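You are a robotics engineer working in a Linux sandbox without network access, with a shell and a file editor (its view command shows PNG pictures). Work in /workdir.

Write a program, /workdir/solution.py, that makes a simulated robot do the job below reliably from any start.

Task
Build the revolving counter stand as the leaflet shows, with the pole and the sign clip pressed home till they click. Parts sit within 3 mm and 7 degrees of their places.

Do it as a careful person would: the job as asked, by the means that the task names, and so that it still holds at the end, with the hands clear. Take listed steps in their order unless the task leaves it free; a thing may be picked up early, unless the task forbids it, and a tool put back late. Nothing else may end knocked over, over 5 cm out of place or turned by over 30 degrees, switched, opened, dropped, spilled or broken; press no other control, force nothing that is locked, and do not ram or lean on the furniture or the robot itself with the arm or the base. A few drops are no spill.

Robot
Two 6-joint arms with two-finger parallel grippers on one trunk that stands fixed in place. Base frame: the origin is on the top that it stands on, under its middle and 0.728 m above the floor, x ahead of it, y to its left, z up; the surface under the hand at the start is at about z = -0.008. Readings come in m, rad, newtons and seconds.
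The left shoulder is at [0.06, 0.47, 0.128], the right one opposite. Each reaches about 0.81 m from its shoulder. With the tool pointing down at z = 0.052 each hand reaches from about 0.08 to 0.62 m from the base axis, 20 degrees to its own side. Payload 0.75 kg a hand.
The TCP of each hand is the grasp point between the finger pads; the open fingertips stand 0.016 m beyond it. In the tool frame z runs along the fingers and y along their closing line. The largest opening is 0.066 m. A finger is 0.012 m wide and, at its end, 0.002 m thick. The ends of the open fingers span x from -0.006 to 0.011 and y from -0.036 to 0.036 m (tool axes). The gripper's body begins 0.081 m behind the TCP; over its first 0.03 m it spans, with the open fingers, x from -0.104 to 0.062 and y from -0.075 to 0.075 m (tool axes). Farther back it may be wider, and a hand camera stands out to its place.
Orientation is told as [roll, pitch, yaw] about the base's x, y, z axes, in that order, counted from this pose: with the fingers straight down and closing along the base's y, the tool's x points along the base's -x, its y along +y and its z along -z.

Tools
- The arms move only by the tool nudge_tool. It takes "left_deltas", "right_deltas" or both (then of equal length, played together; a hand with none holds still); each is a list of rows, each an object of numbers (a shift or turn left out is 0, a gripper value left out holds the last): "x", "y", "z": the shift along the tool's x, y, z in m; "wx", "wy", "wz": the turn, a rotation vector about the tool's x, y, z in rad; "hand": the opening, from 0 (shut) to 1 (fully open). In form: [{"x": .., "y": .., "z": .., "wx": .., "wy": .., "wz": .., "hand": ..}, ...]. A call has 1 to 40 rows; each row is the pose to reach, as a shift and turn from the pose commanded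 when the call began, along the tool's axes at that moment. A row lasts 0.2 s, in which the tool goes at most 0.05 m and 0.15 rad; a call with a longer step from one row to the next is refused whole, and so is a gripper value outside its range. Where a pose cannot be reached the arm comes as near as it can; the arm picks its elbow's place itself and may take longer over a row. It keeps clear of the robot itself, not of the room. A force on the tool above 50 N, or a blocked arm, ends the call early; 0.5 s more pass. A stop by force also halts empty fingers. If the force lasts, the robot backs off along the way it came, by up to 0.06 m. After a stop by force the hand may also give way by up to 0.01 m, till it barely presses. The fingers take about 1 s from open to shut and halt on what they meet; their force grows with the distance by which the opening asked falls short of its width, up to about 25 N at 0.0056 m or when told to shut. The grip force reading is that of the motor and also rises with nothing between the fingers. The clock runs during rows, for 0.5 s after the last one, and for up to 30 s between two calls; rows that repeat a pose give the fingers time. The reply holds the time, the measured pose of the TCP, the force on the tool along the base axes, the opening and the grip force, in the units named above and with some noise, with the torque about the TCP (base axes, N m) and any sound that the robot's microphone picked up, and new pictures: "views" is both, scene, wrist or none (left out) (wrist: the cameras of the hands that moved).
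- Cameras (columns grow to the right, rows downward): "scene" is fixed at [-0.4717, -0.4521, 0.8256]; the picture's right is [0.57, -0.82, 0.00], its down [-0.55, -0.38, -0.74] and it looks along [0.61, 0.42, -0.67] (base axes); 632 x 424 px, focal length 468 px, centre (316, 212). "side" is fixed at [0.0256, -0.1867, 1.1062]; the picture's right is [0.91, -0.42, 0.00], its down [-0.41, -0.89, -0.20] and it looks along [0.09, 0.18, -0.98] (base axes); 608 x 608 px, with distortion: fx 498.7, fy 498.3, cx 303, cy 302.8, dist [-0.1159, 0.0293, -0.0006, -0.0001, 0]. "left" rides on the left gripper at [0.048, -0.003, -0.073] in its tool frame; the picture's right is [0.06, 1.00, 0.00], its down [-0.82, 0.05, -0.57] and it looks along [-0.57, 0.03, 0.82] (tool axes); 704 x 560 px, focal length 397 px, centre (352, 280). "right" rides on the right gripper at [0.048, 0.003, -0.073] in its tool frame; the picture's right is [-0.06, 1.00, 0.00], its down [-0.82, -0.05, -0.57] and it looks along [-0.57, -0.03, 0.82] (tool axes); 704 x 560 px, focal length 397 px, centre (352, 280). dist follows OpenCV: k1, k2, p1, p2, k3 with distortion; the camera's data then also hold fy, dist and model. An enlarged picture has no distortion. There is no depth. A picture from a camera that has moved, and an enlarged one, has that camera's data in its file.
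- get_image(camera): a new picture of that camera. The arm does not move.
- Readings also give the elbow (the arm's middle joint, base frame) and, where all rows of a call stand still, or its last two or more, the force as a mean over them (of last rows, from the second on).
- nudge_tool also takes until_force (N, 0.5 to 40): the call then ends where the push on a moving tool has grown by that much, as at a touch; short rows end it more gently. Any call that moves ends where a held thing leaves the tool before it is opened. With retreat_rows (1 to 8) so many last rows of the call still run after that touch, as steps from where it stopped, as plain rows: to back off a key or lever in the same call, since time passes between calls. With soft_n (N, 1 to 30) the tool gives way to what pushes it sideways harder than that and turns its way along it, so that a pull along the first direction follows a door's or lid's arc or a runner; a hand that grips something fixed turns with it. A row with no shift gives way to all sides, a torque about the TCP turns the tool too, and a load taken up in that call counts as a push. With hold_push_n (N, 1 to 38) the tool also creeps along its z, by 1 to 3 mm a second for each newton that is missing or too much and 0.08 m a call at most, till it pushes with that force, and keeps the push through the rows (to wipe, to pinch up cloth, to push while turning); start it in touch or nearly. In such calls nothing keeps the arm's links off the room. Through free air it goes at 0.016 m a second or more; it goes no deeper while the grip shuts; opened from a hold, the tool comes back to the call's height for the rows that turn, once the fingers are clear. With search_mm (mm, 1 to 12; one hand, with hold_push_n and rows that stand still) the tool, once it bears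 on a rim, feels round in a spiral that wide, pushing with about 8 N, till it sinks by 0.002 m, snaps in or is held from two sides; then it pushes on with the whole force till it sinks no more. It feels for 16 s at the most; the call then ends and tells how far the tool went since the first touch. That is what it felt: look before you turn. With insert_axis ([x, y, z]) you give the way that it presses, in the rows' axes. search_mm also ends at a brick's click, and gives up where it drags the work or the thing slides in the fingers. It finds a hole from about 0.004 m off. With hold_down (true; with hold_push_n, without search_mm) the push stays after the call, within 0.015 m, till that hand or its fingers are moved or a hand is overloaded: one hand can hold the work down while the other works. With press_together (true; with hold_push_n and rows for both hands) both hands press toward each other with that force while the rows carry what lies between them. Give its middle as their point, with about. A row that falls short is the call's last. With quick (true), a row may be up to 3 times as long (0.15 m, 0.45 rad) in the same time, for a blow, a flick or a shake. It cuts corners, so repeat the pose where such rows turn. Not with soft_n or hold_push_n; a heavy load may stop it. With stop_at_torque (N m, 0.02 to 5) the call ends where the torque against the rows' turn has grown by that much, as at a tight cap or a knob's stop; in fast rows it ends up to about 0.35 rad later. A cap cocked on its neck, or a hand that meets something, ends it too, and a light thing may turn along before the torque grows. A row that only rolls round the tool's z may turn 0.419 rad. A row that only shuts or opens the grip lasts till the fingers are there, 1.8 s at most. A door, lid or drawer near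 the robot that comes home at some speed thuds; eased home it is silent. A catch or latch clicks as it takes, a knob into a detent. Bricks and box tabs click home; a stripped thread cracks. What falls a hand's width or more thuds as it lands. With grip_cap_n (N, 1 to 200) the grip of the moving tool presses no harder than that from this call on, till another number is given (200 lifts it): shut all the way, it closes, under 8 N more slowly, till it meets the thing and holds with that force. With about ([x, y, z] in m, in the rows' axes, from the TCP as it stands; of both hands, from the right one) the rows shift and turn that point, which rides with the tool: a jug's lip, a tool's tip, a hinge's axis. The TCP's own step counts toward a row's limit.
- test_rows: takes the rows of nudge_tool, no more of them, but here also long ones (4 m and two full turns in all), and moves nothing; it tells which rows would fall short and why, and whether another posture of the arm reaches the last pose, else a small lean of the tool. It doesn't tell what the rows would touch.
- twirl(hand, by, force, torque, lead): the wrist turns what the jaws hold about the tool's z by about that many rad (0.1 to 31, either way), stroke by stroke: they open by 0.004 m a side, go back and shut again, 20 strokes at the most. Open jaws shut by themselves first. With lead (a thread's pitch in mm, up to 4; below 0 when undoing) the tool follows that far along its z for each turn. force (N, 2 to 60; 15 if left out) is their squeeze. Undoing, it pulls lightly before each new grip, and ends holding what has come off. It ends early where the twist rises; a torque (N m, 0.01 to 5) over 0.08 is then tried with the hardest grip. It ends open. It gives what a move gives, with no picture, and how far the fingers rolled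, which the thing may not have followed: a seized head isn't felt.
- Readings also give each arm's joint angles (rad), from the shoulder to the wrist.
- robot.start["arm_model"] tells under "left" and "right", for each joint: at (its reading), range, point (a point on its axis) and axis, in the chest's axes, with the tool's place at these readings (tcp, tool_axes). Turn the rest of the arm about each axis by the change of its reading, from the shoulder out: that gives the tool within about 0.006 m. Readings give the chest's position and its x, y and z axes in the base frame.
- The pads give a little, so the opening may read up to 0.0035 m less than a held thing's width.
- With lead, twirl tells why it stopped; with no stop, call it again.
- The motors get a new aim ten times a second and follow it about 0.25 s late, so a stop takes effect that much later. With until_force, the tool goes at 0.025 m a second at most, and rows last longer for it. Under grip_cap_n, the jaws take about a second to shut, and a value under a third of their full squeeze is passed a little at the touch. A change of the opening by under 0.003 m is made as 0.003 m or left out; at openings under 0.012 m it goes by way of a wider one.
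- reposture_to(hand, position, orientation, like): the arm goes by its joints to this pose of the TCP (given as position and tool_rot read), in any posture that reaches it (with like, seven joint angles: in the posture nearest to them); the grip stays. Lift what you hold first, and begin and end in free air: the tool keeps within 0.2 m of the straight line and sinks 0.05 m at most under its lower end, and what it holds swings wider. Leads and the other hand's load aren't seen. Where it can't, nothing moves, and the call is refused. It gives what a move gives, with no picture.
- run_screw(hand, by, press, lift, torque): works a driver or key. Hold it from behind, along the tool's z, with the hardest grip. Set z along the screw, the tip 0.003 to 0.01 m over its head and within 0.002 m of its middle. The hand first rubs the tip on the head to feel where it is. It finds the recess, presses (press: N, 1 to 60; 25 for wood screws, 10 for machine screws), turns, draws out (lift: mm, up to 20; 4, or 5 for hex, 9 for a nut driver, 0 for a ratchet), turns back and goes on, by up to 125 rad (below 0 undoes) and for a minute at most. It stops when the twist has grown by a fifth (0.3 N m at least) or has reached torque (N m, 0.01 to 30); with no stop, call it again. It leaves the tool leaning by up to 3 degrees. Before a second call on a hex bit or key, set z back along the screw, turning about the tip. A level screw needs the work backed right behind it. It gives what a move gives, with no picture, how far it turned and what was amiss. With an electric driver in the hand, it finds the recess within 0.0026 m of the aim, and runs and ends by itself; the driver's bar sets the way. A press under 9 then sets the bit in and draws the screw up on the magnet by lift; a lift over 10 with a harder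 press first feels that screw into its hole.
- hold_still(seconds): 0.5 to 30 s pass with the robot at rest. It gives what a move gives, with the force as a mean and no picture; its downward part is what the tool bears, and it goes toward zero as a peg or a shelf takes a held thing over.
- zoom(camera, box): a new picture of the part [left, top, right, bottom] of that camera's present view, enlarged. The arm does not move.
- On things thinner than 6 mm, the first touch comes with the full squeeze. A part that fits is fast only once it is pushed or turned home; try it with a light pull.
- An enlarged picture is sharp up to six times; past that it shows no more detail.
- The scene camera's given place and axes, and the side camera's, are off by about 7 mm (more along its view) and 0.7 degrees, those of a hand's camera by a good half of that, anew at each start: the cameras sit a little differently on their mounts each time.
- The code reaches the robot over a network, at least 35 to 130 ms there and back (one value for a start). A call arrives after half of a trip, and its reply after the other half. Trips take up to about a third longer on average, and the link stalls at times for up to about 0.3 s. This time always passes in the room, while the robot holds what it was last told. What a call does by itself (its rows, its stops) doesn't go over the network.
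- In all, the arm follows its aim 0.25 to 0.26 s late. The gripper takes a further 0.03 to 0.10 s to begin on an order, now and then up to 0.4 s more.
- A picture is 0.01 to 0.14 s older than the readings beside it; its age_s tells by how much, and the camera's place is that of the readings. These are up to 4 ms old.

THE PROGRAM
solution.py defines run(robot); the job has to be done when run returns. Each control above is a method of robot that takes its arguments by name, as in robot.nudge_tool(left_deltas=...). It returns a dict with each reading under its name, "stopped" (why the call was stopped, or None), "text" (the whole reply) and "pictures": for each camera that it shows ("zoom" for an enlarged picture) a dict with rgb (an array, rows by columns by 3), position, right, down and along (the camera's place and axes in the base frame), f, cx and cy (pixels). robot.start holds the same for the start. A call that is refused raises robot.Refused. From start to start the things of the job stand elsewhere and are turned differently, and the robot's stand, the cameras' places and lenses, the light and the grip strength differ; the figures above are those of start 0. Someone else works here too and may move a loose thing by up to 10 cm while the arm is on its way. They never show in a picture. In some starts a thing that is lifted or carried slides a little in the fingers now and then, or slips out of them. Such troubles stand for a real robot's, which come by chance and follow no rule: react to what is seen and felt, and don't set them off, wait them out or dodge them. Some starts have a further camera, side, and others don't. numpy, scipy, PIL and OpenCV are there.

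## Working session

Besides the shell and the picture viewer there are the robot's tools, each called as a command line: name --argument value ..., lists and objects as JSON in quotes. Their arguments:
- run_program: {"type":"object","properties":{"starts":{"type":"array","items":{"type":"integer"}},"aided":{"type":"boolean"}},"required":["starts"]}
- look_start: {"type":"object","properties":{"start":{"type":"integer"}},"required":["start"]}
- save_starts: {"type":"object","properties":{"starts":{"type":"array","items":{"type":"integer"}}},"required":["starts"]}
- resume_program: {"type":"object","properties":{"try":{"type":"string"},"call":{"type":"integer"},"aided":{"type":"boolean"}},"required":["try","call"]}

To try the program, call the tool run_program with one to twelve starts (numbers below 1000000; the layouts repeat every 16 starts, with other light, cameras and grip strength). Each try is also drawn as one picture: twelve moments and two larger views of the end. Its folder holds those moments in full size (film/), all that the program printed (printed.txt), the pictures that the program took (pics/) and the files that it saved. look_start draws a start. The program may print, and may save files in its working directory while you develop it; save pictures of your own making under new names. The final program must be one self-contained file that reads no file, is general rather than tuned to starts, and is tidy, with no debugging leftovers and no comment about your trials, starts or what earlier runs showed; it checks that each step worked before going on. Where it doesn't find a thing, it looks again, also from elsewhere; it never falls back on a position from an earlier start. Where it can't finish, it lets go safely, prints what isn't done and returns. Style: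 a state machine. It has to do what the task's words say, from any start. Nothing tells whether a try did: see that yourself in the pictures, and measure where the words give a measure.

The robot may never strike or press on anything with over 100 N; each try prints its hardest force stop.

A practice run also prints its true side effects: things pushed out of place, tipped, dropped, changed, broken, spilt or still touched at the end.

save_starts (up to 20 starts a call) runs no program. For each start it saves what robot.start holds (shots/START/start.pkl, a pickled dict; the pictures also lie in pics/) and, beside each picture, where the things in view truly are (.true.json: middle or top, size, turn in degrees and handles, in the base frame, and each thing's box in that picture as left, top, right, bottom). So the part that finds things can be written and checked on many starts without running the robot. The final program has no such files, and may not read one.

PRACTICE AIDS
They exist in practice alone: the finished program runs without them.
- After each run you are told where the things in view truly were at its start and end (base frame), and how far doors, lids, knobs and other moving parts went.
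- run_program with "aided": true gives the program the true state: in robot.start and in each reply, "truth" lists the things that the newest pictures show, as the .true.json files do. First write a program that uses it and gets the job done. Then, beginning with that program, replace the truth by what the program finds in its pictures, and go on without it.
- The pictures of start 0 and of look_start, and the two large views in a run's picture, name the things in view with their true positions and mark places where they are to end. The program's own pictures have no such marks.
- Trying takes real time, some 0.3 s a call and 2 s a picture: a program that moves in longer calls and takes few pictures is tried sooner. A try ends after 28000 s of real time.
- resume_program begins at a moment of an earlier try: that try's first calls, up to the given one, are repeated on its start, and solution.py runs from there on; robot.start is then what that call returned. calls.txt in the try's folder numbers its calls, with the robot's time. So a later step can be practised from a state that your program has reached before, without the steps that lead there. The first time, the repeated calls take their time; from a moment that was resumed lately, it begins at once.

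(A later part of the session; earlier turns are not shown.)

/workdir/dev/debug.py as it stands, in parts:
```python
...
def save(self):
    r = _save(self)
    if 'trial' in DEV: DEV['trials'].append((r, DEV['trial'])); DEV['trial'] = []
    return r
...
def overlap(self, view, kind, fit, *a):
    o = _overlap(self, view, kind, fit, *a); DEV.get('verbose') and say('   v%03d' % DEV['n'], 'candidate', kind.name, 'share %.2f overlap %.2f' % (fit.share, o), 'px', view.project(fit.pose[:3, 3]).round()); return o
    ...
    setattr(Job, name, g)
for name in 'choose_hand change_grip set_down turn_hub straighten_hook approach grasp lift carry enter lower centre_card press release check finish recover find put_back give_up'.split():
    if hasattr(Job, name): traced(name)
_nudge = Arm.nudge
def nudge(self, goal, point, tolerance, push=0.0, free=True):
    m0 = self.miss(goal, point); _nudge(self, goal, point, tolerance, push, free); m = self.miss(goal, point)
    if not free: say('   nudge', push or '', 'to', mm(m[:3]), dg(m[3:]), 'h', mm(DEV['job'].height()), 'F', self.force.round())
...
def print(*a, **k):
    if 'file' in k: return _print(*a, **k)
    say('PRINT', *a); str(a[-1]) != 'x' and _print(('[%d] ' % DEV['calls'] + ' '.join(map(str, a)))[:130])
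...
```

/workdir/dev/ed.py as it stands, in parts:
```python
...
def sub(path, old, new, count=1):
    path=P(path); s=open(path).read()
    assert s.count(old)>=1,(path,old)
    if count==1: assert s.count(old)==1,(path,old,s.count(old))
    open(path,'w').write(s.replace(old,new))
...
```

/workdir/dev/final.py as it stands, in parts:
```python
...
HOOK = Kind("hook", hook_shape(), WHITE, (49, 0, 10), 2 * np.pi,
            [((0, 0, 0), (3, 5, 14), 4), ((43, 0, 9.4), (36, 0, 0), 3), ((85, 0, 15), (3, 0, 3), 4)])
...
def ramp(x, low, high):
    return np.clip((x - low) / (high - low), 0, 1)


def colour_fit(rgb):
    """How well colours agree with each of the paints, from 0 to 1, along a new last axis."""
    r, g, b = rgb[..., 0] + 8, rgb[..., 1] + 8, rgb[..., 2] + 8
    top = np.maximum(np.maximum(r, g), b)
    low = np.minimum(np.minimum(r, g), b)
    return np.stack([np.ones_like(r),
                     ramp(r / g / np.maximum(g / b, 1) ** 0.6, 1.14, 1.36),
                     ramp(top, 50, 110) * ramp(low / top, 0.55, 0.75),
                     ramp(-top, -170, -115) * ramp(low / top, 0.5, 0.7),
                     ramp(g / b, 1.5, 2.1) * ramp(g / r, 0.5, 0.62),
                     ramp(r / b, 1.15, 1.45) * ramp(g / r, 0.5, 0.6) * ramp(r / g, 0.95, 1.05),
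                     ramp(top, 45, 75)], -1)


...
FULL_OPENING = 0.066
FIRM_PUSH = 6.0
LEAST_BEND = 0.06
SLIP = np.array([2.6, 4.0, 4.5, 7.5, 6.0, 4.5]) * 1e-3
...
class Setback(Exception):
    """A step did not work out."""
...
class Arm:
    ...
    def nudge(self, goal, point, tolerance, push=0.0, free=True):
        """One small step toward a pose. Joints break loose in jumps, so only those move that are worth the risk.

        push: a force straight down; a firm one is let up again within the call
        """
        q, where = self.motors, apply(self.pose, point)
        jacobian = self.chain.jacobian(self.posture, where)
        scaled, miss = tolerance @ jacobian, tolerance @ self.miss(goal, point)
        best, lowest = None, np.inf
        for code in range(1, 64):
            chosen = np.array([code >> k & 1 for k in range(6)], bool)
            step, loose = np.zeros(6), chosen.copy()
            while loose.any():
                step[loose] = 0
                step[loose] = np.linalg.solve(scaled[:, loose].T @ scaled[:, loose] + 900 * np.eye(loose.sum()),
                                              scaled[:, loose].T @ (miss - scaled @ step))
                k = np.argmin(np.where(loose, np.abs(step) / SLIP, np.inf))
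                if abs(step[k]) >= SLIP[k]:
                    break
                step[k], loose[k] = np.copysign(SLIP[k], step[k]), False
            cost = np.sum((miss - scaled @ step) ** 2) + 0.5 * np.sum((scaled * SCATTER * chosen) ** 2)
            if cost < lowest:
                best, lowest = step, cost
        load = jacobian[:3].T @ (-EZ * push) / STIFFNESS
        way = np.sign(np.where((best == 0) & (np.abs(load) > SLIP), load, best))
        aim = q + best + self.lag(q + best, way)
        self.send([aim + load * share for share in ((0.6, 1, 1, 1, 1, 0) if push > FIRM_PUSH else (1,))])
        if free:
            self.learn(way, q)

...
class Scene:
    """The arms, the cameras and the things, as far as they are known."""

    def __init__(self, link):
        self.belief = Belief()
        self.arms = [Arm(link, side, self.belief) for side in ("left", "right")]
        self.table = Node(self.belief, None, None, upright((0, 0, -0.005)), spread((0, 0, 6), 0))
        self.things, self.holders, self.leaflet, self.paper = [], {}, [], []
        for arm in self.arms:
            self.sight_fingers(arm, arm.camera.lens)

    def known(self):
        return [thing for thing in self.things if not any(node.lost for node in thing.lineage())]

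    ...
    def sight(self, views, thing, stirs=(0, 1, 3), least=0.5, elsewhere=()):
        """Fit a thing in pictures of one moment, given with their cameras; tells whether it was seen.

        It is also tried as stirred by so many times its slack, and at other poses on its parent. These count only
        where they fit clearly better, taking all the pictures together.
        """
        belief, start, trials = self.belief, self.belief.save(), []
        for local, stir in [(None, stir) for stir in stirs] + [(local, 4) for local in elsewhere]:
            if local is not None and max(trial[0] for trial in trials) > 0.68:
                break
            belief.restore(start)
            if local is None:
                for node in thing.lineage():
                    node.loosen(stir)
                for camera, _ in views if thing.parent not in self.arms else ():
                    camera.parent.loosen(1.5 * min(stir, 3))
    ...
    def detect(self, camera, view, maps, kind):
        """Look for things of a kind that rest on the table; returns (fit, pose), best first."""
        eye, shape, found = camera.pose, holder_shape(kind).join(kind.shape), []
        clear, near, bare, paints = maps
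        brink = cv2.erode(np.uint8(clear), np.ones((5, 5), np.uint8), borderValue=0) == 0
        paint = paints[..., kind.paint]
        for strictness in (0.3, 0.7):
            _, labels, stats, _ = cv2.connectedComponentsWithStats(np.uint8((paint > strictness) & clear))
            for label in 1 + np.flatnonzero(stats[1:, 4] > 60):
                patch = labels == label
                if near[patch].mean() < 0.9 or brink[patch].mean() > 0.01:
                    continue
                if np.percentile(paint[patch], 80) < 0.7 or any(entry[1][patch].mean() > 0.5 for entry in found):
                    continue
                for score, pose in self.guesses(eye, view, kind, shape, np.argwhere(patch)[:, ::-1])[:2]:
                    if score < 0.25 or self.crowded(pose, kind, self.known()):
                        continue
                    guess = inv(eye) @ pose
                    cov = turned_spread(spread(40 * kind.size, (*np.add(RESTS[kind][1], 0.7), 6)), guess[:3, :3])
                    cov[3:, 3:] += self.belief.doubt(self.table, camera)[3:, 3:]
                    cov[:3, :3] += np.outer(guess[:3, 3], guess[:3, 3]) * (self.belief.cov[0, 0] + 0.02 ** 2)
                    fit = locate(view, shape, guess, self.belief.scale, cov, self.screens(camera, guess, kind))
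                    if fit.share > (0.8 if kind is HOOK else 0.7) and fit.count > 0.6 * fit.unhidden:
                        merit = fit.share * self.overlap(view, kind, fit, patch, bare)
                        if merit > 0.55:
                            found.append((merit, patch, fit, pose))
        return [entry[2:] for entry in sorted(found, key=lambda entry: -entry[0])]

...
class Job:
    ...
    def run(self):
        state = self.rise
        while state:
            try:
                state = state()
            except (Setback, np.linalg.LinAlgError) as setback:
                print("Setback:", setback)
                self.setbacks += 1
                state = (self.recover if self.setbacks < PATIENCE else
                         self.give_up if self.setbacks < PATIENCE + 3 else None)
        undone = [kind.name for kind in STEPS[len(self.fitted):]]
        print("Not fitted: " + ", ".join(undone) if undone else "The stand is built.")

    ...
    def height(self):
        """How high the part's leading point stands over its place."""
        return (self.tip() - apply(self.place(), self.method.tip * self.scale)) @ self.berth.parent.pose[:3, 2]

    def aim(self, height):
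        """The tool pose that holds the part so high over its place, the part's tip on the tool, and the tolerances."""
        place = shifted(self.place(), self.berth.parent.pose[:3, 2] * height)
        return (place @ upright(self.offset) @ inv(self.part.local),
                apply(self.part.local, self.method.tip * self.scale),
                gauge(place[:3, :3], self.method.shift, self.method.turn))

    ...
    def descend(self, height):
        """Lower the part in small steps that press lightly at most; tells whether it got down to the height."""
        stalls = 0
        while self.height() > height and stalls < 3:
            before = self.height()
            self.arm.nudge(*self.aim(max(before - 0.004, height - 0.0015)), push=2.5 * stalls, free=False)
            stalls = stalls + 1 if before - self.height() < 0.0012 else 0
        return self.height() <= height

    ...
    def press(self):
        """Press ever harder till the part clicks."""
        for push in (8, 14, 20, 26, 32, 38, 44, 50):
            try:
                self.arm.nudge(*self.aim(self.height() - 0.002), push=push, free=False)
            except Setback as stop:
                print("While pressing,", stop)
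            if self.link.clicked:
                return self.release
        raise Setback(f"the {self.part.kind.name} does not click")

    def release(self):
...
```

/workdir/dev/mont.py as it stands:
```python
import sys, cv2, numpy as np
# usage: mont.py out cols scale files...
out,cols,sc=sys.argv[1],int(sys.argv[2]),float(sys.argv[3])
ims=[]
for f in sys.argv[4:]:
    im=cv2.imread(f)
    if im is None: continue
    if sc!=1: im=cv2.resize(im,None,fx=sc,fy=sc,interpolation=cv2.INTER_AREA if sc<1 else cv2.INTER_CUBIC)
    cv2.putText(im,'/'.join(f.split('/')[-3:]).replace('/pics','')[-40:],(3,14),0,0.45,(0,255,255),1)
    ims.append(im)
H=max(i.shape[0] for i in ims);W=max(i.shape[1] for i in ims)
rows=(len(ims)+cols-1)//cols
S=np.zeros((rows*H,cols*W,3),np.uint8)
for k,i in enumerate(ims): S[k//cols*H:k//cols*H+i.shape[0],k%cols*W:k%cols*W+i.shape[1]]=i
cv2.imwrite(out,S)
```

```bash
cd /workdir/dev && P=../runs/041_start169/pics; python3 mont.py m.png 3 0.8 $P/373_zoom.png $P/374_zoom.png $P/385_right.png $P/396_right.png $P/407_zoom.png $P/418_right.png; python3 -c "
import json
for n in ('368','385','396','418'): d=json.load(open('$P/%s_right.json'%n)); print(n,d)
"
```

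```text
368 {'position': [0.1758, -0.0151, 0.3791], 'right': [-0.9308, 0.3624, 0.0476], 'down': [0.1486, 0.256, 0.9552], 'along': [0.3339, 0.8962, -0.2921], 'f': 397.1, 'cx': 352.0, 'cy': 280.0, 'age_s': 0.032}
385 {'position': [0.1757, -0.0183, 0.3344], 'right': [-0.9352, 0.3502, 0.0521], 'down': [0.1433, 0.2398, 0.9602], 'along': [0.3238, 0.9054, -0.2745], 'f': 397.1, 'cx': 352.0, 'cy': 280.0, 'age_s': 0.05}
396 {'position': [0.1747, -0.0216, 0.3838], 'right': [-0.9341, 0.3529, 0.0534], 'down': [0.1366, 0.2155, 0.9669], 'along': [0.3297, 0.9105, -0.2495], 'f': 397.1, 'cx': 352.0, 'cy': 280.0, 'age_s': 0.021}
418 {'position': [0.1752, -0.0171, 0.3366], 'right': [-0.9325, 0.3576, 0.0496], 'down': [0.1501, 0.259, 0.9541], 'along': [0.3284, 0.8972, -0.2953], 'f': 397.1, 'cx': 352.0, 'cy': 280.0, 'age_s': 0.048}
```

View /workdir/dev/m.png

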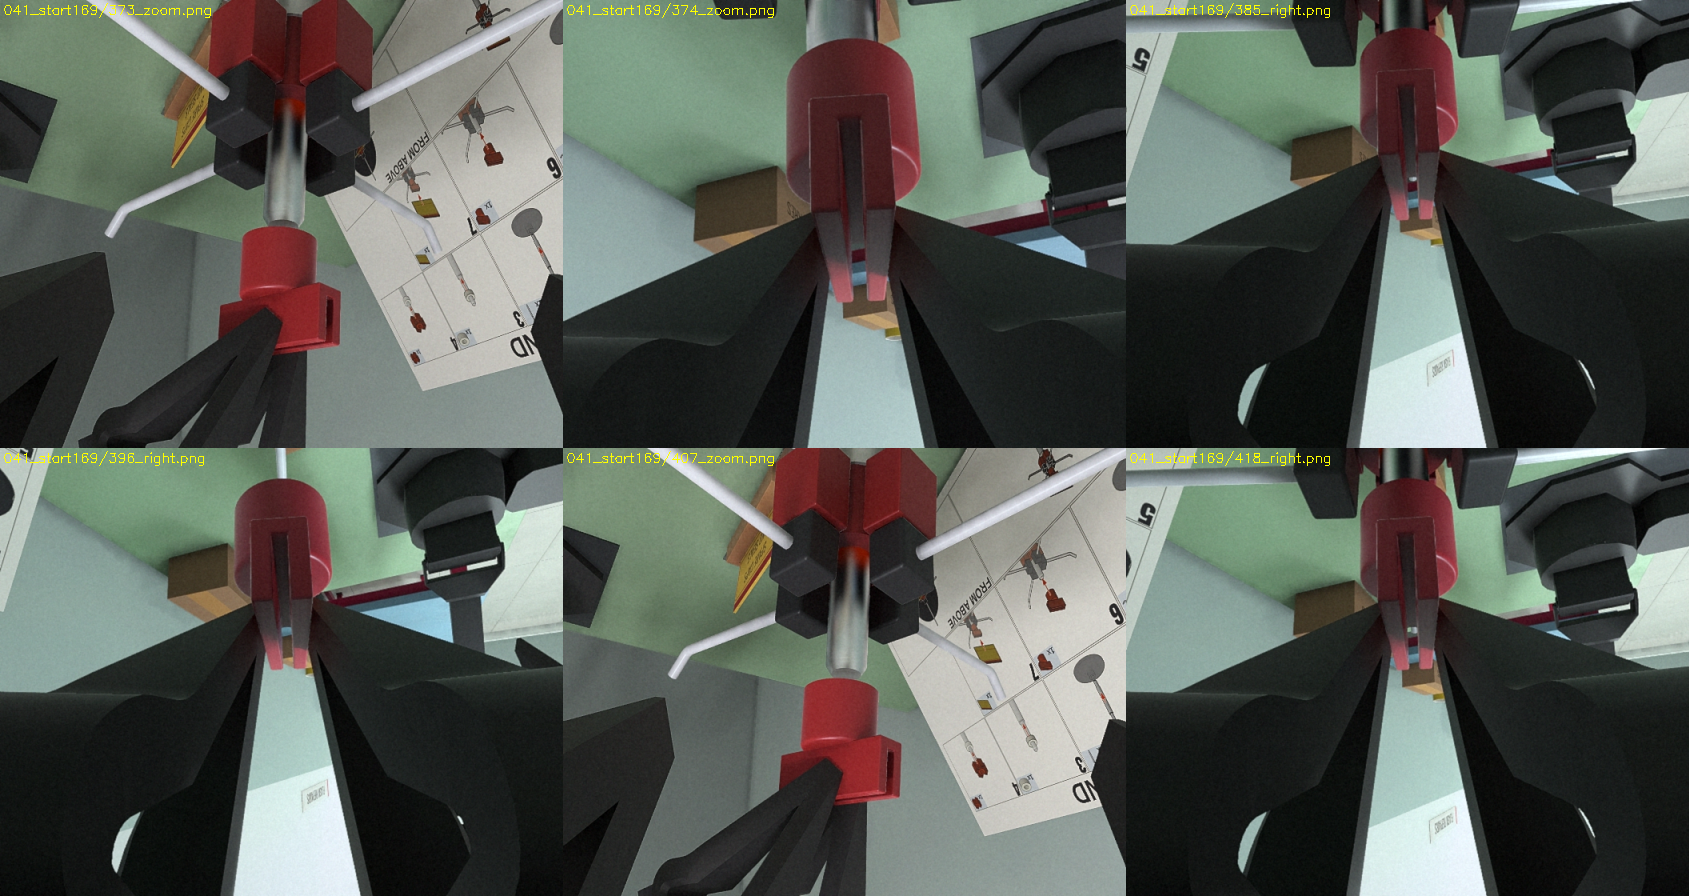

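```bash
cd /workdir && cat > solution.py <<'E'
def show(r):
    print([ (t['name'], t['centre'], t.get('yaw'), t.get('tilt')) for t in r.get('truth') or [] if t['name'] in ('sign clip', 'stand pole', 'cast stand foot')])
    print(r.get('heard'), r.get('right_position'), r.get('right_tool_rot'), r.get('right_contact_force'), r.get('right_wrist_torque'), r.get('right_width'))
def run(robot):
    show(robot.start)
    show(robot.hold_still(seconds=0.5))
    show(robot.zoom(camera="left", box=[250, 150, 470, 325]))
    show(robot.get_image(camera="right"))
E
```

```text
(no output)
```

resume_program --try "041_start169" --call 346 --aided true

```text
start 169: the program ran to its end; ended at 423 s after 3 calls; force stops 0; side effects: spin clip is still touched; picture: runs/043_start169/film.png
truly, at the start (base frame, m): cast stand foot middle [0.199, 0.068, 0.026], turned -80.0 degrees; bearing ring middle [0.052, 0.27, 0.005], turned -63.0 degrees; hook hub middle [0.213, 0.401, 0.013], turned -69.0 degrees; display hook middle [0.11, -0.123, 0.026], turned 3.0 degrees; display hook middle [0.113, -0.174, 0.026], turned 3.0 degrees; display hook middle [0.116, -0.225, 0.026], turned 3.0 degrees; display hook middle [0.119, -0.277, 0.026], turned 3.0 degrees; sign card middle [0.27, -0.231, 0.04], turned -87.0 degrees; stand pole middle [0.252, 0.279, 0.138], turned -87.0 degrees; sign clip middle [0.263, -0.095, 0.019], turned -83.0 degrees; leaflet middle [0.479, -0.074, 0.134], turned -74.0 degrees; carton of carded spares middle [0.515, 0.585, 0.046], turned -91.0 degrees
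truly, at the end (base frame, m): cast stand foot middle [0.199, 0.068, 0.026], turned -80.0 degrees; bearing ring middle [0.199, 0.068, 0.206], turned -137.0 degrees; hook hub middle [0.199, 0.068, 0.227], turned -17.0 degrees; display hook middle [0.135, 0.088, 0.24], turned 163.0 degrees; display hook middle [0.219, 0.132, 0.24], turned 73.0 degrees; display hook middle [0.264, 0.048, 0.24], turned -17.0 degrees; display hook middle [0.179, 0.004, 0.241], turned -107.0 degrees; sign card middle [0.27, -0.231, 0.04], turned -87.0 degrees; stand pole middle [0.199, 0.068, 0.152], turned -119.0 degrees; sign clip middle [0.199, 0.068, 0.288], turned -107.0 degrees; leaflet middle [0.479, -0.074, 0.134], turned -74.0 degrees
[('cast stand foot', [0.199, 0.068, 0.026], -80.0, 0), ('stand pole', [0.199, 0.068, 0.152], -119.0, 0), ('sign clip', [0.199, 0.068, 0.288], -107.0, 1)]
None [0.2033, 0.0598, 0.3072] [0.021, -0.681, 1.243] [3.3, 7.8, 11.3] [-0.45, 0.16, 0.09] 0.0105
[('cast stand foot', [0.199, 0.068, 0.026], -80.0, 0), ('stand pole', [0.199, 0.068, 0.152], -119.0, 0), ('sign clip', [0.199, 0.067, 0.288], -107.0, 0)]
None [0.2034, 0.0599, 0.3072] [0.021, -0.681, 1.241] [1.9, 7.9, 9.3] [-0.39, 0.05, 0.06] 0.0105
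[('cast stand foot', [0.199, 0.068, 0.026], -80.0, 0), ('stand pole', [0.199, 0.068, 0.152], -119.0, 0), ('sign clip', [0.199, 0.068, 0.288], -107.0, 0)]
None None None None None None
[('cast stand foot', [0.199, 0.068, 0.026], -80.0, 0), ('stand pole', [0.199, 0.068, 0.152], -119.0, 0), ('sign clip', [0.199, 0.068, 0.288], -107.0, 0)]
None None None None None None
```

```bash
cd /workdir && cat > solution.py <<'E'
import numpy as np
from scipy.spatial.transform import Rotation
def show(r,tag=''):
    print(tag,[(t['centre'], t.get('tilt')) for t in r.get('truth') or [] if t['name'] in ('sign clip',)], r.get('heard'), r.get('right_position'), r.get('right_contact_force'), r.get('right_wrist_torque'))
def run(robot):
    R=Rotation.from_euler('xyz',robot.start['right_tool_rot']).as_matrix()@np.diag([-1,1,-1.])
    def mv(d,n=1):
        v=R.T@np.array(d)*1e-3
        show(robot.nudge_tool(right_deltas=[dict(x=v[0],y=v[1],z=v[2])]*n),str(d))
    for k in range(6): mv([0,0,2])
    for k in range(9): mv([0,0,-3],2)
E
```

```text
(no output)
```

resume_program --try "041_start169" --call 346 --aided true

```text
start 169: the program ran to its end; ended at 435 s after 15 calls; force stops 0; side effects: spin clip is still touched; picture: runs/044_start169/film.png
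truly, at the start (base frame, m): cast stand foot middle [0.199, 0.068, 0.026], turned -80.0 degrees; bearing ring middle [0.052, 0.27, 0.005], turned -63.0 degrees; hook hub middle [0.213, 0.401, 0.013], turned -69.0 degrees; display hook middle [0.11, -0.123, 0.026], turned 3.0 degrees; display hook middle [0.113, -0.174, 0.026], turned 3.0 degrees; display hook middle [0.116, -0.225, 0.026], turned 3.0 degrees; display hook middle [0.119, -0.277, 0.026], turned 3.0 degrees; sign card middle [0.27, -0.231, 0.04], turned -87.0 degrees; stand pole middle [0.252, 0.279, 0.138], turned -87.0 degrees; sign clip middle [0.263, -0.095, 0.019], turned -83.0 degrees; leaflet middle [0.479, -0.074, 0.134], turned -74.0 degrees; carton of carded spares middle [0.515, 0.585, 0.046], turned -91.0 degrees
truly, at the end (base frame, m): cast stand foot middle [0.199, 0.068, 0.026], turned -80.0 degrees; bearing ring middle [0.199, 0.068, 0.206], turned -137.0 degrees; hook hub middle [0.199, 0.068, 0.227], turned -17.0 degrees; display hook middle [0.135, 0.088, 0.24], turned 163.0 degrees; display hook middle [0.22, 0.132, 0.24], turned 73.0 degrees; display hook middle [0.264, 0.048, 0.24], turned -17.0 degrees; display hook middle [0.179, 0.004, 0.241], turned -107.0 degrees; sign card middle [0.27, -0.231, 0.04], turned -87.0 degrees; stand pole middle [0.199, 0.068, 0.152], turned -119.0 degrees; sign clip middle [0.199, 0.068, 0.288], turned -107.0 degrees; leaflet middle [0.479, -0.074, 0.134], turned -74.0 degrees
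[0, 0, 2] [([0.199, 0.068, 0.288], 0)] None [0.2033, 0.0599, 0.3072] [-1.3, -5.6, -0.6] [0.17, -0.06, 0.14]
[0, 0, 2] [([0.199, 0.067, 0.288], 0)] None [0.2033, 0.0598, 0.3072] [-1.4, -10.4, -8.8] [0.63, -0.19, 0.12]
[0, 0, 2] [([0.199, 0.068, 0.288], 0)] None [0.2034, 0.0601, 0.3072] [-3.0, -12.8, -10.1] [0.69, -0.27, 0.1]
[0, 0, 2] [([0.199, 0.068, 0.288], 0)] None [0.2034, 0.0603, 0.3073] [-4.5, -14.1, -12.1] [0.86, -0.35, 0.09]
[0, 0, 2] [([0.199, 0.068, 0.288], 0)] None [0.2034, 0.0603, 0.3073] [-3.9, -15.0, -13.6] [0.78, -0.3, 0.05]
[0, 0, 2] [([0.199, 0.068, 0.288], 0)] None [0.2034, 0.0604, 0.3073] [-4.4, -16.8, -14.7] [0.76, -0.33, 0.11]
[0, 0, -3] [([0.199, 0.068, 0.288], 0)] None [0.2034, 0.0604, 0.3072] [1.4, 10.3, 9.9] [-0.33, 0.03, 0.01]
[0, 0, -3] [([0.2, 0.068, 0.288], 0)] None [0.2035, 0.0609, 0.3072] [4.1, 14.8, 18.0] [-0.64, 0.24, 0.06]
[0, 0, -3] [([0.2, 0.068, 0.288], 0)] None [0.2036, 0.0609, 0.3071] [3.8, 13.5, 19.4] [-0.77, 0.26, 0.05]
[0, 0, -3] [([0.2, 0.068, 0.288], 0)] None [0.2036, 0.0608, 0.307] [3.3, 13.2, 19.6] [-0.76, 0.22, 0.0]
[0, 0, -3] [([0.2, 0.068, 0.288], 0)] None [0.2035, 0.0605, 0.3069] [3.9, 15.1, 20.7] [-0.72, 0.21, 0.13]
[0, 0, -3] [([0.199, 0.068, 0.288], 0)] None [0.2035, 0.0604, 0.3066] [4.6, 14.5, 22.2] [-0.72, 0.23, 0.08]
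[0, 0, -3] [([0.199, 0.068, 0.288], 0)] None [0.2035, 0.0603, 0.3065] [4.8, 15.4, 23.4] [-0.71, 0.17, 0.06]
[0, 0, -3] [([0.199, 0.068, 0.288], 0)] None [0.2035, 0.06, 0.3064] [4.7, 18.0, 25.5] [-0.55, 0.11, 0.04]
[0, 0, -3] [([0.199, 0.068, 0.288], 0)] None [0.2035, 0.06, 0.3063] [5.3, 16.2, 25.7] [-0.65, 0.18, 0.03]
```

```bash
cd /workdir && sed -i 's/for k in range(6): mv(\[0,0,2\])/for k in range(12): mv([0,0,5])/; /range(9)/d' solution.py && tail -3 solution.py
```

```text
        v=R.T@np.array(d)*1e-3
        show(robot.nudge_tool(right_deltas=[dict(x=v[0],y=v[1],z=v[2])]*n),str(d))
    for k in range(12): mv([0,0,5])
```

resume_program --try "041_start169" --call 346 --aided true

```text
start 169: the program ran to its end; ended at 431 s after 12 calls; force stops 1, the hardest at 50 N; side effects: spin clip is still touched; picture: runs/045_start169/film.png
truly, at the start (base frame, m): cast stand foot middle [0.199, 0.068, 0.026], turned -80.0 degrees; bearing ring middle [0.052, 0.27, 0.005], turned -63.0 degrees; hook hub middle [0.213, 0.401, 0.013], turned -69.0 degrees; display hook middle [0.11, -0.123, 0.026], turned 3.0 degrees; display hook middle [0.113, -0.174, 0.026], turned 3.0 degrees; display hook middle [0.116, -0.225, 0.026], turned 3.0 degrees; display hook middle [0.119, -0.277, 0.026], turned 3.0 degrees; sign card middle [0.27, -0.231, 0.04], turned -87.0 degrees; stand pole middle [0.252, 0.279, 0.138], turned -87.0 degrees; sign clip middle [0.263, -0.095, 0.019], turned -83.0 degrees; leaflet middle [0.479, -0.074, 0.134], turned -74.0 degrees; carton of carded spares middle [0.515, 0.585, 0.046], turned -91.0 degrees
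truly, at the end (base frame, m): cast stand foot middle [0.199, 0.068, 0.026], turned -80.0 degrees; bearing ring middle [0.199, 0.069, 0.206], turned -137.0 degrees; hook hub middle [0.199, 0.069, 0.227], turned -17.0 degrees; display hook middle [0.135, 0.089, 0.24], turned 163.0 degrees; display hook middle [0.219, 0.133, 0.24], turned 73.0 degrees; display hook middle [0.264, 0.049, 0.24], turned -17.0 degrees; display hook middle [0.179, 0.004, 0.24], turned -107.0 degrees; sign card middle [0.27, -0.231, 0.04], turned -87.0 degrees; stand pole middle [0.199, 0.068, 0.152], turned -119.0 degrees; sign clip middle [0.199, 0.068, 0.307], turned -107.0 degrees; leaflet middle [0.479, -0.074, 0.134], turned -74.0 degrees
[0, 0, 5] [([0.199, 0.068, 0.288], 0)] None [0.2034, 0.06, 0.3072] [-3.0, -11.5, -8.3] [0.51, -0.17, 0.1]
[0, 0, 5] [([0.199, 0.068, 0.288], 0)] None [0.2034, 0.0603, 0.3073] [-2.4, -11.6, -12.7] [0.9, -0.28, 0.17]
[0, 0, 5] [([0.199, 0.068, 0.288], 0)] None [0.2035, 0.0605, 0.3071] [-3.8, -14.7, -15.3] [0.86, -0.25, 0.12]
[0, 0, 5] [([0.199, 0.068, 0.288], 0)] None [0.2035, 0.0606, 0.3073] [-4.9, -17.2, -21.3] [0.82, -0.27, 0.09]
[0, 0, 5] [([0.2, 0.068, 0.288], 0)] None [0.2035, 0.0609, 0.3075] [-5.4, -23.2, -24.4] [0.74, -0.27, 0.06]
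[0, 0, 5] [([0.2, 0.068, 0.288], 0)] None [0.2035, 0.0612, 0.3078] [-6.9, -24.6, -27.1] [0.71, -0.24, 0.06]
[0, 0, 5] [([0.199, 0.068, 0.288], 0)] None [0.2034, 0.0614, 0.308] [-7.6, -26.8, -31.0] [0.74, -0.21, 0.09]
[0, 0, 5] [([0.2, 0.068, 0.288], 0)] None [0.2034, 0.0618, 0.3081] [-8.7, -31.8, -34.7] [0.72, -0.22, 0.11]
[0, 0, 5] [([0.199, 0.069, 0.293], 0)] pop [0.2032, 0.0618, 0.3129] [2.4, 10.5, 10.5] [-0.4, 0.09, -0.01]
[0, 0, 5] [([0.199, 0.068, 0.295], 0)] None [0.2028, 0.0611, 0.3154] [-5.4, -19.8, -15.4] [0.38, -0.09, 0.01]
[0, 0, 5] [([0.199, 0.067, 0.301], 0)] None [0.2032, 0.0609, 0.3211] [-6.2, -22.0, -15.2] [0.33, -0.09, 0.03]
[0, 0, 5] [([0.199, 0.068, 0.307], 0)] None [0.2031, 0.0611, 0.3268] [-5.7, -23.3, -16.2] [0.34, -0.15, 0.03]
```

```bash
cd /workdir && cat > solution.py <<'E'
import numpy as np
from scipy.spatial.transform import Rotation
def show(r,tag=''):
    print(tag,[(t['centre'], t.get('tilt')) for t in r.get('truth') or [] if t['name'] in ('sign clip',)], r.get('heard'), r.get('right_position'), r.get('right_contact_force'))
def run(robot):
    print([k for k in robot.start if not k.startswith(('left','right'))], [l for l in robot.start['text'].splitlines() if not l.startswith(('left','right','chest'))])
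    show(robot.start)
    R=Rotation.from_euler('xyz',robot.start['right_tool_rot']).as_matrix()@np.diag([-1,1,-1.])
    def mv(d,n=1):
        v=R.T@np.array(d)*1e-3
        show(robot.nudge_tool(right_deltas=[dict(x=v[0],y=v[1],z=v[2])]*n),str(d))
    show(robot.get_image(camera='right'))
    for k in range(5): mv([0,0,10])
E
cd runs; cat 03[489]_*/log.txt 040_*/log.txt 02[4-6]_*/log.txt | grep HEARD | cut -c7- | sort | uniq -c; cat 03[489]_*/log.txt 040_*/log.txt 02[4-6]_*/log.txt | grep -c "does not click\|has not clicked"
```

```text
    167 HEARD snap
0
```

resume_program --try "041_start169" --call 344 --aided true

```text
start 169: the program ran to its end; ended at 424 s after 6 calls; force stops 0; side effects: spin clip is still touched; picture: runs/046_start169/film.png
truly, at the start (base frame, m): cast stand foot middle [0.199, 0.068, 0.026], turned -80.0 degrees; bearing ring middle [0.052, 0.27, 0.005], turned -63.0 degrees; hook hub middle [0.213, 0.401, 0.013], turned -69.0 degrees; display hook middle [0.11, -0.123, 0.026], turned 3.0 degrees; display hook middle [0.113, -0.174, 0.026], turned 3.0 degrees; display hook middle [0.116, -0.225, 0.026], turned 3.0 degrees; display hook middle [0.119, -0.277, 0.026], turned 3.0 degrees; sign card middle [0.27, -0.231, 0.04], turned -87.0 degrees; stand pole middle [0.252, 0.279, 0.138], turned -87.0 degrees; sign clip middle [0.263, -0.095, 0.019], turned -83.0 degrees; leaflet middle [0.479, -0.074, 0.134], turned -74.0 degrees; carton of carded spares middle [0.515, 0.585, 0.046], turned -91.0 degrees
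truly, at the end (base frame, m): cast stand foot middle [0.199, 0.068, 0.026], turned -80.0 degrees; bearing ring middle [0.199, 0.069, 0.207], turned -137.0 degrees; hook hub middle [0.199, 0.069, 0.227], turned -17.0 degrees; display hook middle [0.135, 0.089, 0.24], turned 163.0 degrees; display hook middle [0.22, 0.133, 0.24], turned 73.0 degrees; display hook middle [0.264, 0.049, 0.24], turned -17.0 degrees; display hook middle [0.179, 0.005, 0.242], turned -107.0 degrees; sign card middle [0.27, -0.231, 0.04], turned -87.0 degrees; stand pole middle [0.2, 0.069, 0.152], turned -119.0 degrees; sign clip middle [0.2, 0.069, 0.288], turned -107.0 degrees; leaflet middle [0.479, -0.074, 0.134], turned -74.0 degrees
['stopped', 'text', 'time', 'chest position', 'chest axes', 'truth', 'pictures', 'arm_model'] ['time: 419.7']
 [([0.199, 0.068, 0.289], 1)] None [0.2033, 0.0605, 0.3079] [2.5, 4.9, 16.4]
 [([0.199, 0.068, 0.289], 1)] None None None
[0, 0, 10] [([0.199, 0.068, 0.288], 0)] None [0.2032, 0.0605, 0.3072] [-2.4, -11.6, -4.8]
[0, 0, 10] [([0.199, 0.068, 0.288], 0)] None [0.2032, 0.0608, 0.3075] [-3.4, -15.1, -11.5]
[0, 0, 10] [([0.199, 0.068, 0.288], 0)] None [0.2032, 0.0612, 0.3078] [-5.0, -20.8, -19.4]
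[0, 0, 10] [([0.199, 0.068, 0.288], 0)] None [0.2032, 0.0617, 0.3081] [-6.2, -27.6, -26.4]
[0, 0, 10] [([0.2, 0.069, 0.288], 0)] None [0.2037, 0.0632, 0.3085] [-8.3, -33.4, -35.1]
```

```bash
cd /workdir/dev && cat ed.py && python3 - <<'E'
from ed import *
sub(55,'FIRM_PUSH = 6.0\n','')
sub(55,'''    def nudge(self, goal, point, tolerance, push=0.0, free=True):''','''    def nudge(self, goal, point, tolerance, push=0.0, free=True, pulse=False):''')
sub(55,'''        push: a force straight down; a firm one is let up again within the call
''','''        push: a force straight down
        pulse: the push is kept up for a while and let up again within the call, for only then is a click heard
''')
sub(55,'if push > FIRM_PUSH else','if pulse else')
sub(70,'''            self.arm.nudge(*self.aim(max(before - 0.004, height - 0.0015)), push=2.5 * stalls, free=False)
''','''            self.arm.nudge(*self.aim(max(before - 0.004, height - 0.0015)), push=2.5 * stalls, free=False,
                           pulse=self.method.clicks and before < 0.005)
''')
sub(70,'''        for push in (8, 14, 20, 26, 32, 38, 44, 50):
            try:
                self.arm.nudge(*self.aim(self.height() - 0.002), push=push, free=False)
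            except Setback as stop:
                print("While pressing,", stop)
            if self.link.clicked:
                return self.release
        raise Setback(f"the {self.part.kind.name} does not click")
''','''        stops = 0
        for push in (8, 14, 20, 26, 32, 38, 44, 50):
            try:
                self.arm.nudge(*self.aim(self.height() - 0.002), push=push, free=False, pulse=True)
            except Setback:
                stops += 1
            if self.link.clicked or stops == 2:
                break
        return self.release if self.link.clicked else self.tug

    def tug(self):
        """No click was heard: the part has gone home all the same if it sits right down and a light pull leaves it."""
        before = self.height()
        for pull in (2, 4, 6):
            self.arm.nudge(*self.aim(before + 0.004), push=-pull, free=False)
            if self.height() > min(before, 0.002) + 0.002:
                raise Setback(f"the {self.part.kind.name} does not click")
        self.link.clicked = True
        return self.release
''')
sub(70,'''        while state:
            try:
''','''        while state:
            self.scene.lenience = 0.04 * min(max(self.setbacks, self.searches - 1), 3)
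            try:
''')
sub(65,'''    """The arms, the cameras and the things, as far as they are known."""
''','''    """The arms, the cameras and the things, as far as they are known.

    lenience: how much smaller than usual the share of a thing's edges may be that a picture shows
    """
''')
sub(65,'''self.things, self.holders, self.leaflet, self.paper = [], {}, [], []''','''self.things, self.holders, self.leaflet, self.paper, self.lenience = [], {}, [], [], 0.0''')
sub(65,'''        belief, start, trials = self.belief, self.belief.save(), []
''','''        belief, start, trials, least = self.belief, self.belief.save(), [], least - self.lenience
''')
sub(65,'''                    if fit.share > (0.8 if kind is HOOK else 0.7) and fit.count > 0.6 * fit.unhidden:
                        merit = fit.share * self.overlap(view, kind, fit, patch, bare)
''','''                    share = fit.share + self.lenience
                    if share > (0.8 if kind is HOOK else 0.7) and fit.count > 0.6 * fit.unhidden:
                        merit = share * self.overlap(view, kind, fit, patch, bare)
''')
sub(30,'''    return np.stack([np.ones_like(r),
                     ramp(r / g / np.maximum(g / b, 1) ** 0.6, 1.14, 1.36),
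''','''    shaded_red = 0.6 * ramp(-top, -90, -60) * ramp(r / g, 1.15, 1.35)
    return np.stack([np.ones_like(r),
                     np.maximum(ramp(r / g / np.maximum(g / b, 1) ** 0.6, 1.14, 1.36), shaded_red),
''')
E
sed -i 's/def nudge(self, goal, point, tolerance, push=0.0, free=True):/def nudge(self, goal, point, tolerance, push=0.0, free=True, pulse=False):/; s/_nudge(self, goal, point, tolerance, push, free);/_nudge(self, goal, point, tolerance, push, free, pulse);/; s/centre_card press release/centre_card press tug release/' debug.py
echo "Scene.lenience = 0.0" >> debug.py
python3 build.py; cat pr.py | head -30; python3 pr.py 0 2>/dev/null | tail -5; head -c 1500 stock3.py; cat rscan.sh; head -c 1200 rs.py
```

```text
import os
def P(p):
    import glob
    return glob.glob(f'/workdir/dev/src/s{p}_*.py')[0] if isinstance(p,int) or p=='00' else p
def sub(path, old, new, count=1):
    path=P(path); s=open(path).read()
    assert s.count(old)>=1,(path,old)
    if count==1: assert s.count(old)==1,(path,old,s.count(old))
    open(path,'w').write(s.replace(old,new))
def between(path,a,b,new):
    path=P(path); s=open(path).read(); assert s.count(a)==1,(a,s.count(a)); i=s.index(a); j=s.index(b,i+1) if b else len(s); open(path,'w').write(s[:i]+new+s[j:])
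2249 lines
import sys,glob,re,numpy as np
rows={}
for d in sorted(sum((glob.glob(f'/workdir/runs/{a}*') for a in sys.argv[1:]),[])):
    try: L=open(d+'/log.txt').read().splitlines()
    except: continue
    cur=None
    for l in L:
        m=re.search(r'== (\w+) (.*)',l)
        if m:
            if m[1]=='lower' and m[2] in('pole','sign clip'): cur=[d.split('start')[1],[]]; rows.setdefault(m[2],[]).append(cur)
            elif m[1]!='press': cur=None
        elif cur:
            m=re.search(r'nudge ([\d.]*) ?to.*F \[(.*)\]',l)
            if m: cur[1].append((float(m[1] or 0),np.linalg.norm(np.array(m[2].split(),float))))
for k,v in rows.items():
    print(k,' '.join('%s:%g/%.0f'%(s,p[-1][0],max(f for _,f in p)) for s,p in v if p))
pole 1:0/18 2:8/21 4:8/27 5:14/25 6:14/33 7:20/27 8:0/26 1:0/16 2:8/22 3:26/32 4:14/28 5:14/32 6:14/36 7:14/35 8:8/26 1:5/25 10:5/28 11:26/24 2:5/21 3:20/29 6:14/30 7:20/26 8:5/31 10:5/24 3:20/28 8:5/27 1:5/19 3:20/28 36:20/31 37:5/28 44:5/25 45:14/29 46:26/27 47:5/22 45:5/17 48:20/33 49:20/37 50:14/24 51:5/24 52:8/27 53:5/25 54:5/22 55:5/20 56:14/29 58:5/20 59:26/41 39:8/26 41:20/38 57:5/21 60:26/33 61:5/21 62:14/26 63:20/33 64:20/37 65:14/27 66:5/20 67:5/20 68:5/29 69:26/32 70:14/23 71:14/28 72:26/40 73:26/42 74:20/32 75:5/29 76:5/21 77:26/44 78:5/20 79:20/37 80:14/22 81:20/29 82:5/21 83:5/22 84:20/40 85:20/43 83:5/19 86:14/31 87:14/27 88:5/32 90:26/29 91:14/33 104:20/36 106:5/23 111:5/21 112:32/22 113:5/19 114:5/24 115:20/18 116:8/26 117:5/24 118:26/17 119:20/20 120:20/29 121:5/26 122:5/25 123:5/23 2:5/20 5:5/23 9:5/21 124:5/22 125:8/21 126:26/24 127:20/21 128:5/25 129:8/20 130:5/20 131:5/21 132:20/27 133:8/25 134:5/19 135:20/20 131:5/20 136:20/29 137:5/26 138:14/28 139:14/25 140:14/21 141:5/20 142:20/18 143:5/21 144:14/22 145:5/22 147:5/20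 146:26/26 148:20/26 149:5/25 150:14/21 151:5/20 152:20/27 153:14/26 154:8/17 155:5/28 156:26/20 157:20/20 158:5/20 164:14/26 169:14/22
sign clip 4:14/41 5:0/21 8:14/26 11:8/32 2:20/38 6:20/43 7:5/14 8:14/27 10:20/36 8:8/24 1:5/20 3:20/44 36:14/34 37:20/43 44:5/18 46:20/31 47:8/22 45:32/48 48:5/22 49:20/42 50:20/31 51:5/20 52:20/38 53:5/24 54:20/44 55:5/22 56:5/22 58:5/19 59:5/17 39:14/30 41:20/42 57:14/31 60:32/40 61:20/46 62:20/37 63:14/32 64:5/21 65:20/43 66:20/42 67:5/19 68:20/25 69:5/20 70:20/37 71:14/23 72:20/49 73:8/27 74:14/33 75:5/21 76:5/21 77:20/33 78:20/33 79:20/29 80:5/25 81:20/43 82:14/28 83:20/35 84:20/32 85:5/19 83:14/34 86:20/32 87:8/25 91:14/25 104:5/25 106:20/50 111:14/33 112:5/22 113:5/20 115:5/23 116:5/16 117:14/22 118:20/22 119:5/22 120:20/23 121:14/29 122:20/24 123:5/26 124:20/22 125:8/20 126:20/26 127:20/19 128:20/24 129:8/15 130:20/19 131:20/20 132:26/18 133:20/24 134:8/20 135:5/22 131:20/23 136:5/22 137:8/28 138:5/25 139:5/29 140:20/22 141:20/19 142:14/23 143:5/16 144:5/21 145:5/18 147:20/26 146:20/21 148:20/18 149:14/21 150:20/20 151:20/20 152:20/22 153:14/26 154:14/19 155:20/25 156:14/21 157:5/22 158:5/23 164:14/29 169:8/27
exec(open('th.py').read())
import glob
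ims=[]
def one(d):
    start,log,_=pickle.load(open(d+'/rec.pkl','rb'))
    job=thaw(sorted(glob.glob(d+'/job*.pkl'))[0]); sc=job.scene
    T={e['name']:e for n,k,r in log[:27] for e in r.get('truth') or []}; out=''
    for a in sc.arms: a.read(start)
    for i,(n,k,r) in enumerate(log[:12]):
        if 'left_position' in r:
            for a in sc.arms: a.read(r)
        if n=='get_image' and i+1 in (7,11):
            cam=sc.arms[1].camera; p=r['pictures'][k['camera']]; view=View({**p,'rgb':cv2.imread(d+'/'+p['rgb'])[...,::-1].copy()})
            clear,near,bare,paints=_patches(sc,cam,view)
            level=np.log(view.smooth+8); hue=level[...,[0,2]]-level[...,1:2]; t=np.median(hue[bare],0); 
            px=view.project(apply(inv(cam.pose),T['sign card']['centre'])); yy,xx=np.mgrid[:560,:704]; at=np.hypot(xx-px[0],yy-px[1])<90
            y=-hue[...,1]-0.0*hue[...,0]; w=near&~at&(paints[...,WOOD]>0.5)
            w=cv2.erode(np.uint8(w),np.ones((3,3),np.uint8))>0
            top=lambda m:(hue[m][np.argsort(-y[m])[:150]].mean(0)-t).round(2)
            out+=' | table %s card %s'%(t.round(2),top(at))+(' wood %s'%top(w&(xx>352)) if i==6 else '')
    print(d[-7:],out)
for d in sorted(sum((glob.glob(f'/workdir/runs/{a}*') for a in sys.argv[1:]),[])): one(d)
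cd /workdir/dev; ls -d ../runs/${1:-02[2-5]}_* | xargs -n1 basename | N=26 OMP_NUM_THREADS=1 xargs -P2 -n1 python3 replay.py > /dev/null; for d in rp/${1:-02[2-5]}_*; do echo $d $(grep -cE "yaw.*tilt" $d/log.txt) $(grep -E "== find" $d/log.txt | cut -c10-20) $(grep -m1 -E "sign card" $d/log.txt | cut -c8-60) $(grep -E "sign card.*yaw" $d/log.txt | cut -c45-); done
"""rs.py RUN..: replay the first scan's pictures; prints the errors against the truth"""
import os; os.environ['OMP_NUM_THREADS']=os.environ['OPENBLAS_NUM_THREADS']='1'
exec(open('th.py').read().replace('/workdir/solution.py',os.environ.get('S','/workdir/solution.py'))); cv2.setNumThreads(1)
import glob,io,re
os.makedirs('/tmp/rs%d'%os.getpid()); os.chdir('/tmp/rs%d'%os.getpid())
for d in sorted(sum((glob.glob(f'/workdir/runs/{a}*') for a in sys.argv[1:]),[])):
    start,log,_=pickle.load(open(d+'/rec.pkl','rb')); DEV['out']=io.StringIO(); DEV['n']=0
    class R: pass
    R.start=start; job=Job(R); sc=job.scene; DEV['seen']=start['truth']
    for n,k,r in log[:26]:
        if 'left_position' in r: [a.read(r) for a in sc.arms]
        if n=='get_image':
            p=r['pictures'][k['camera']]; view=View({**p,'rgb':cv2.imread(d+'/'+p['rgb'])[...,::-1].copy()}); cam=sc.arms[k['camera']=='right'].camera; cam.picture=lambda: view
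            sc.take_stock(cam,COUNTS,1)
    s=[e for e in start['truth'] if e['name']=='stand pole'][0]['size'][2]/0.25; L=DEV['out'].getvalue()
    offs=np.array([versus(t) for t in sc.known() if versus(t) is not None])
    print(d[-3:],'missing',[k.name for 
```

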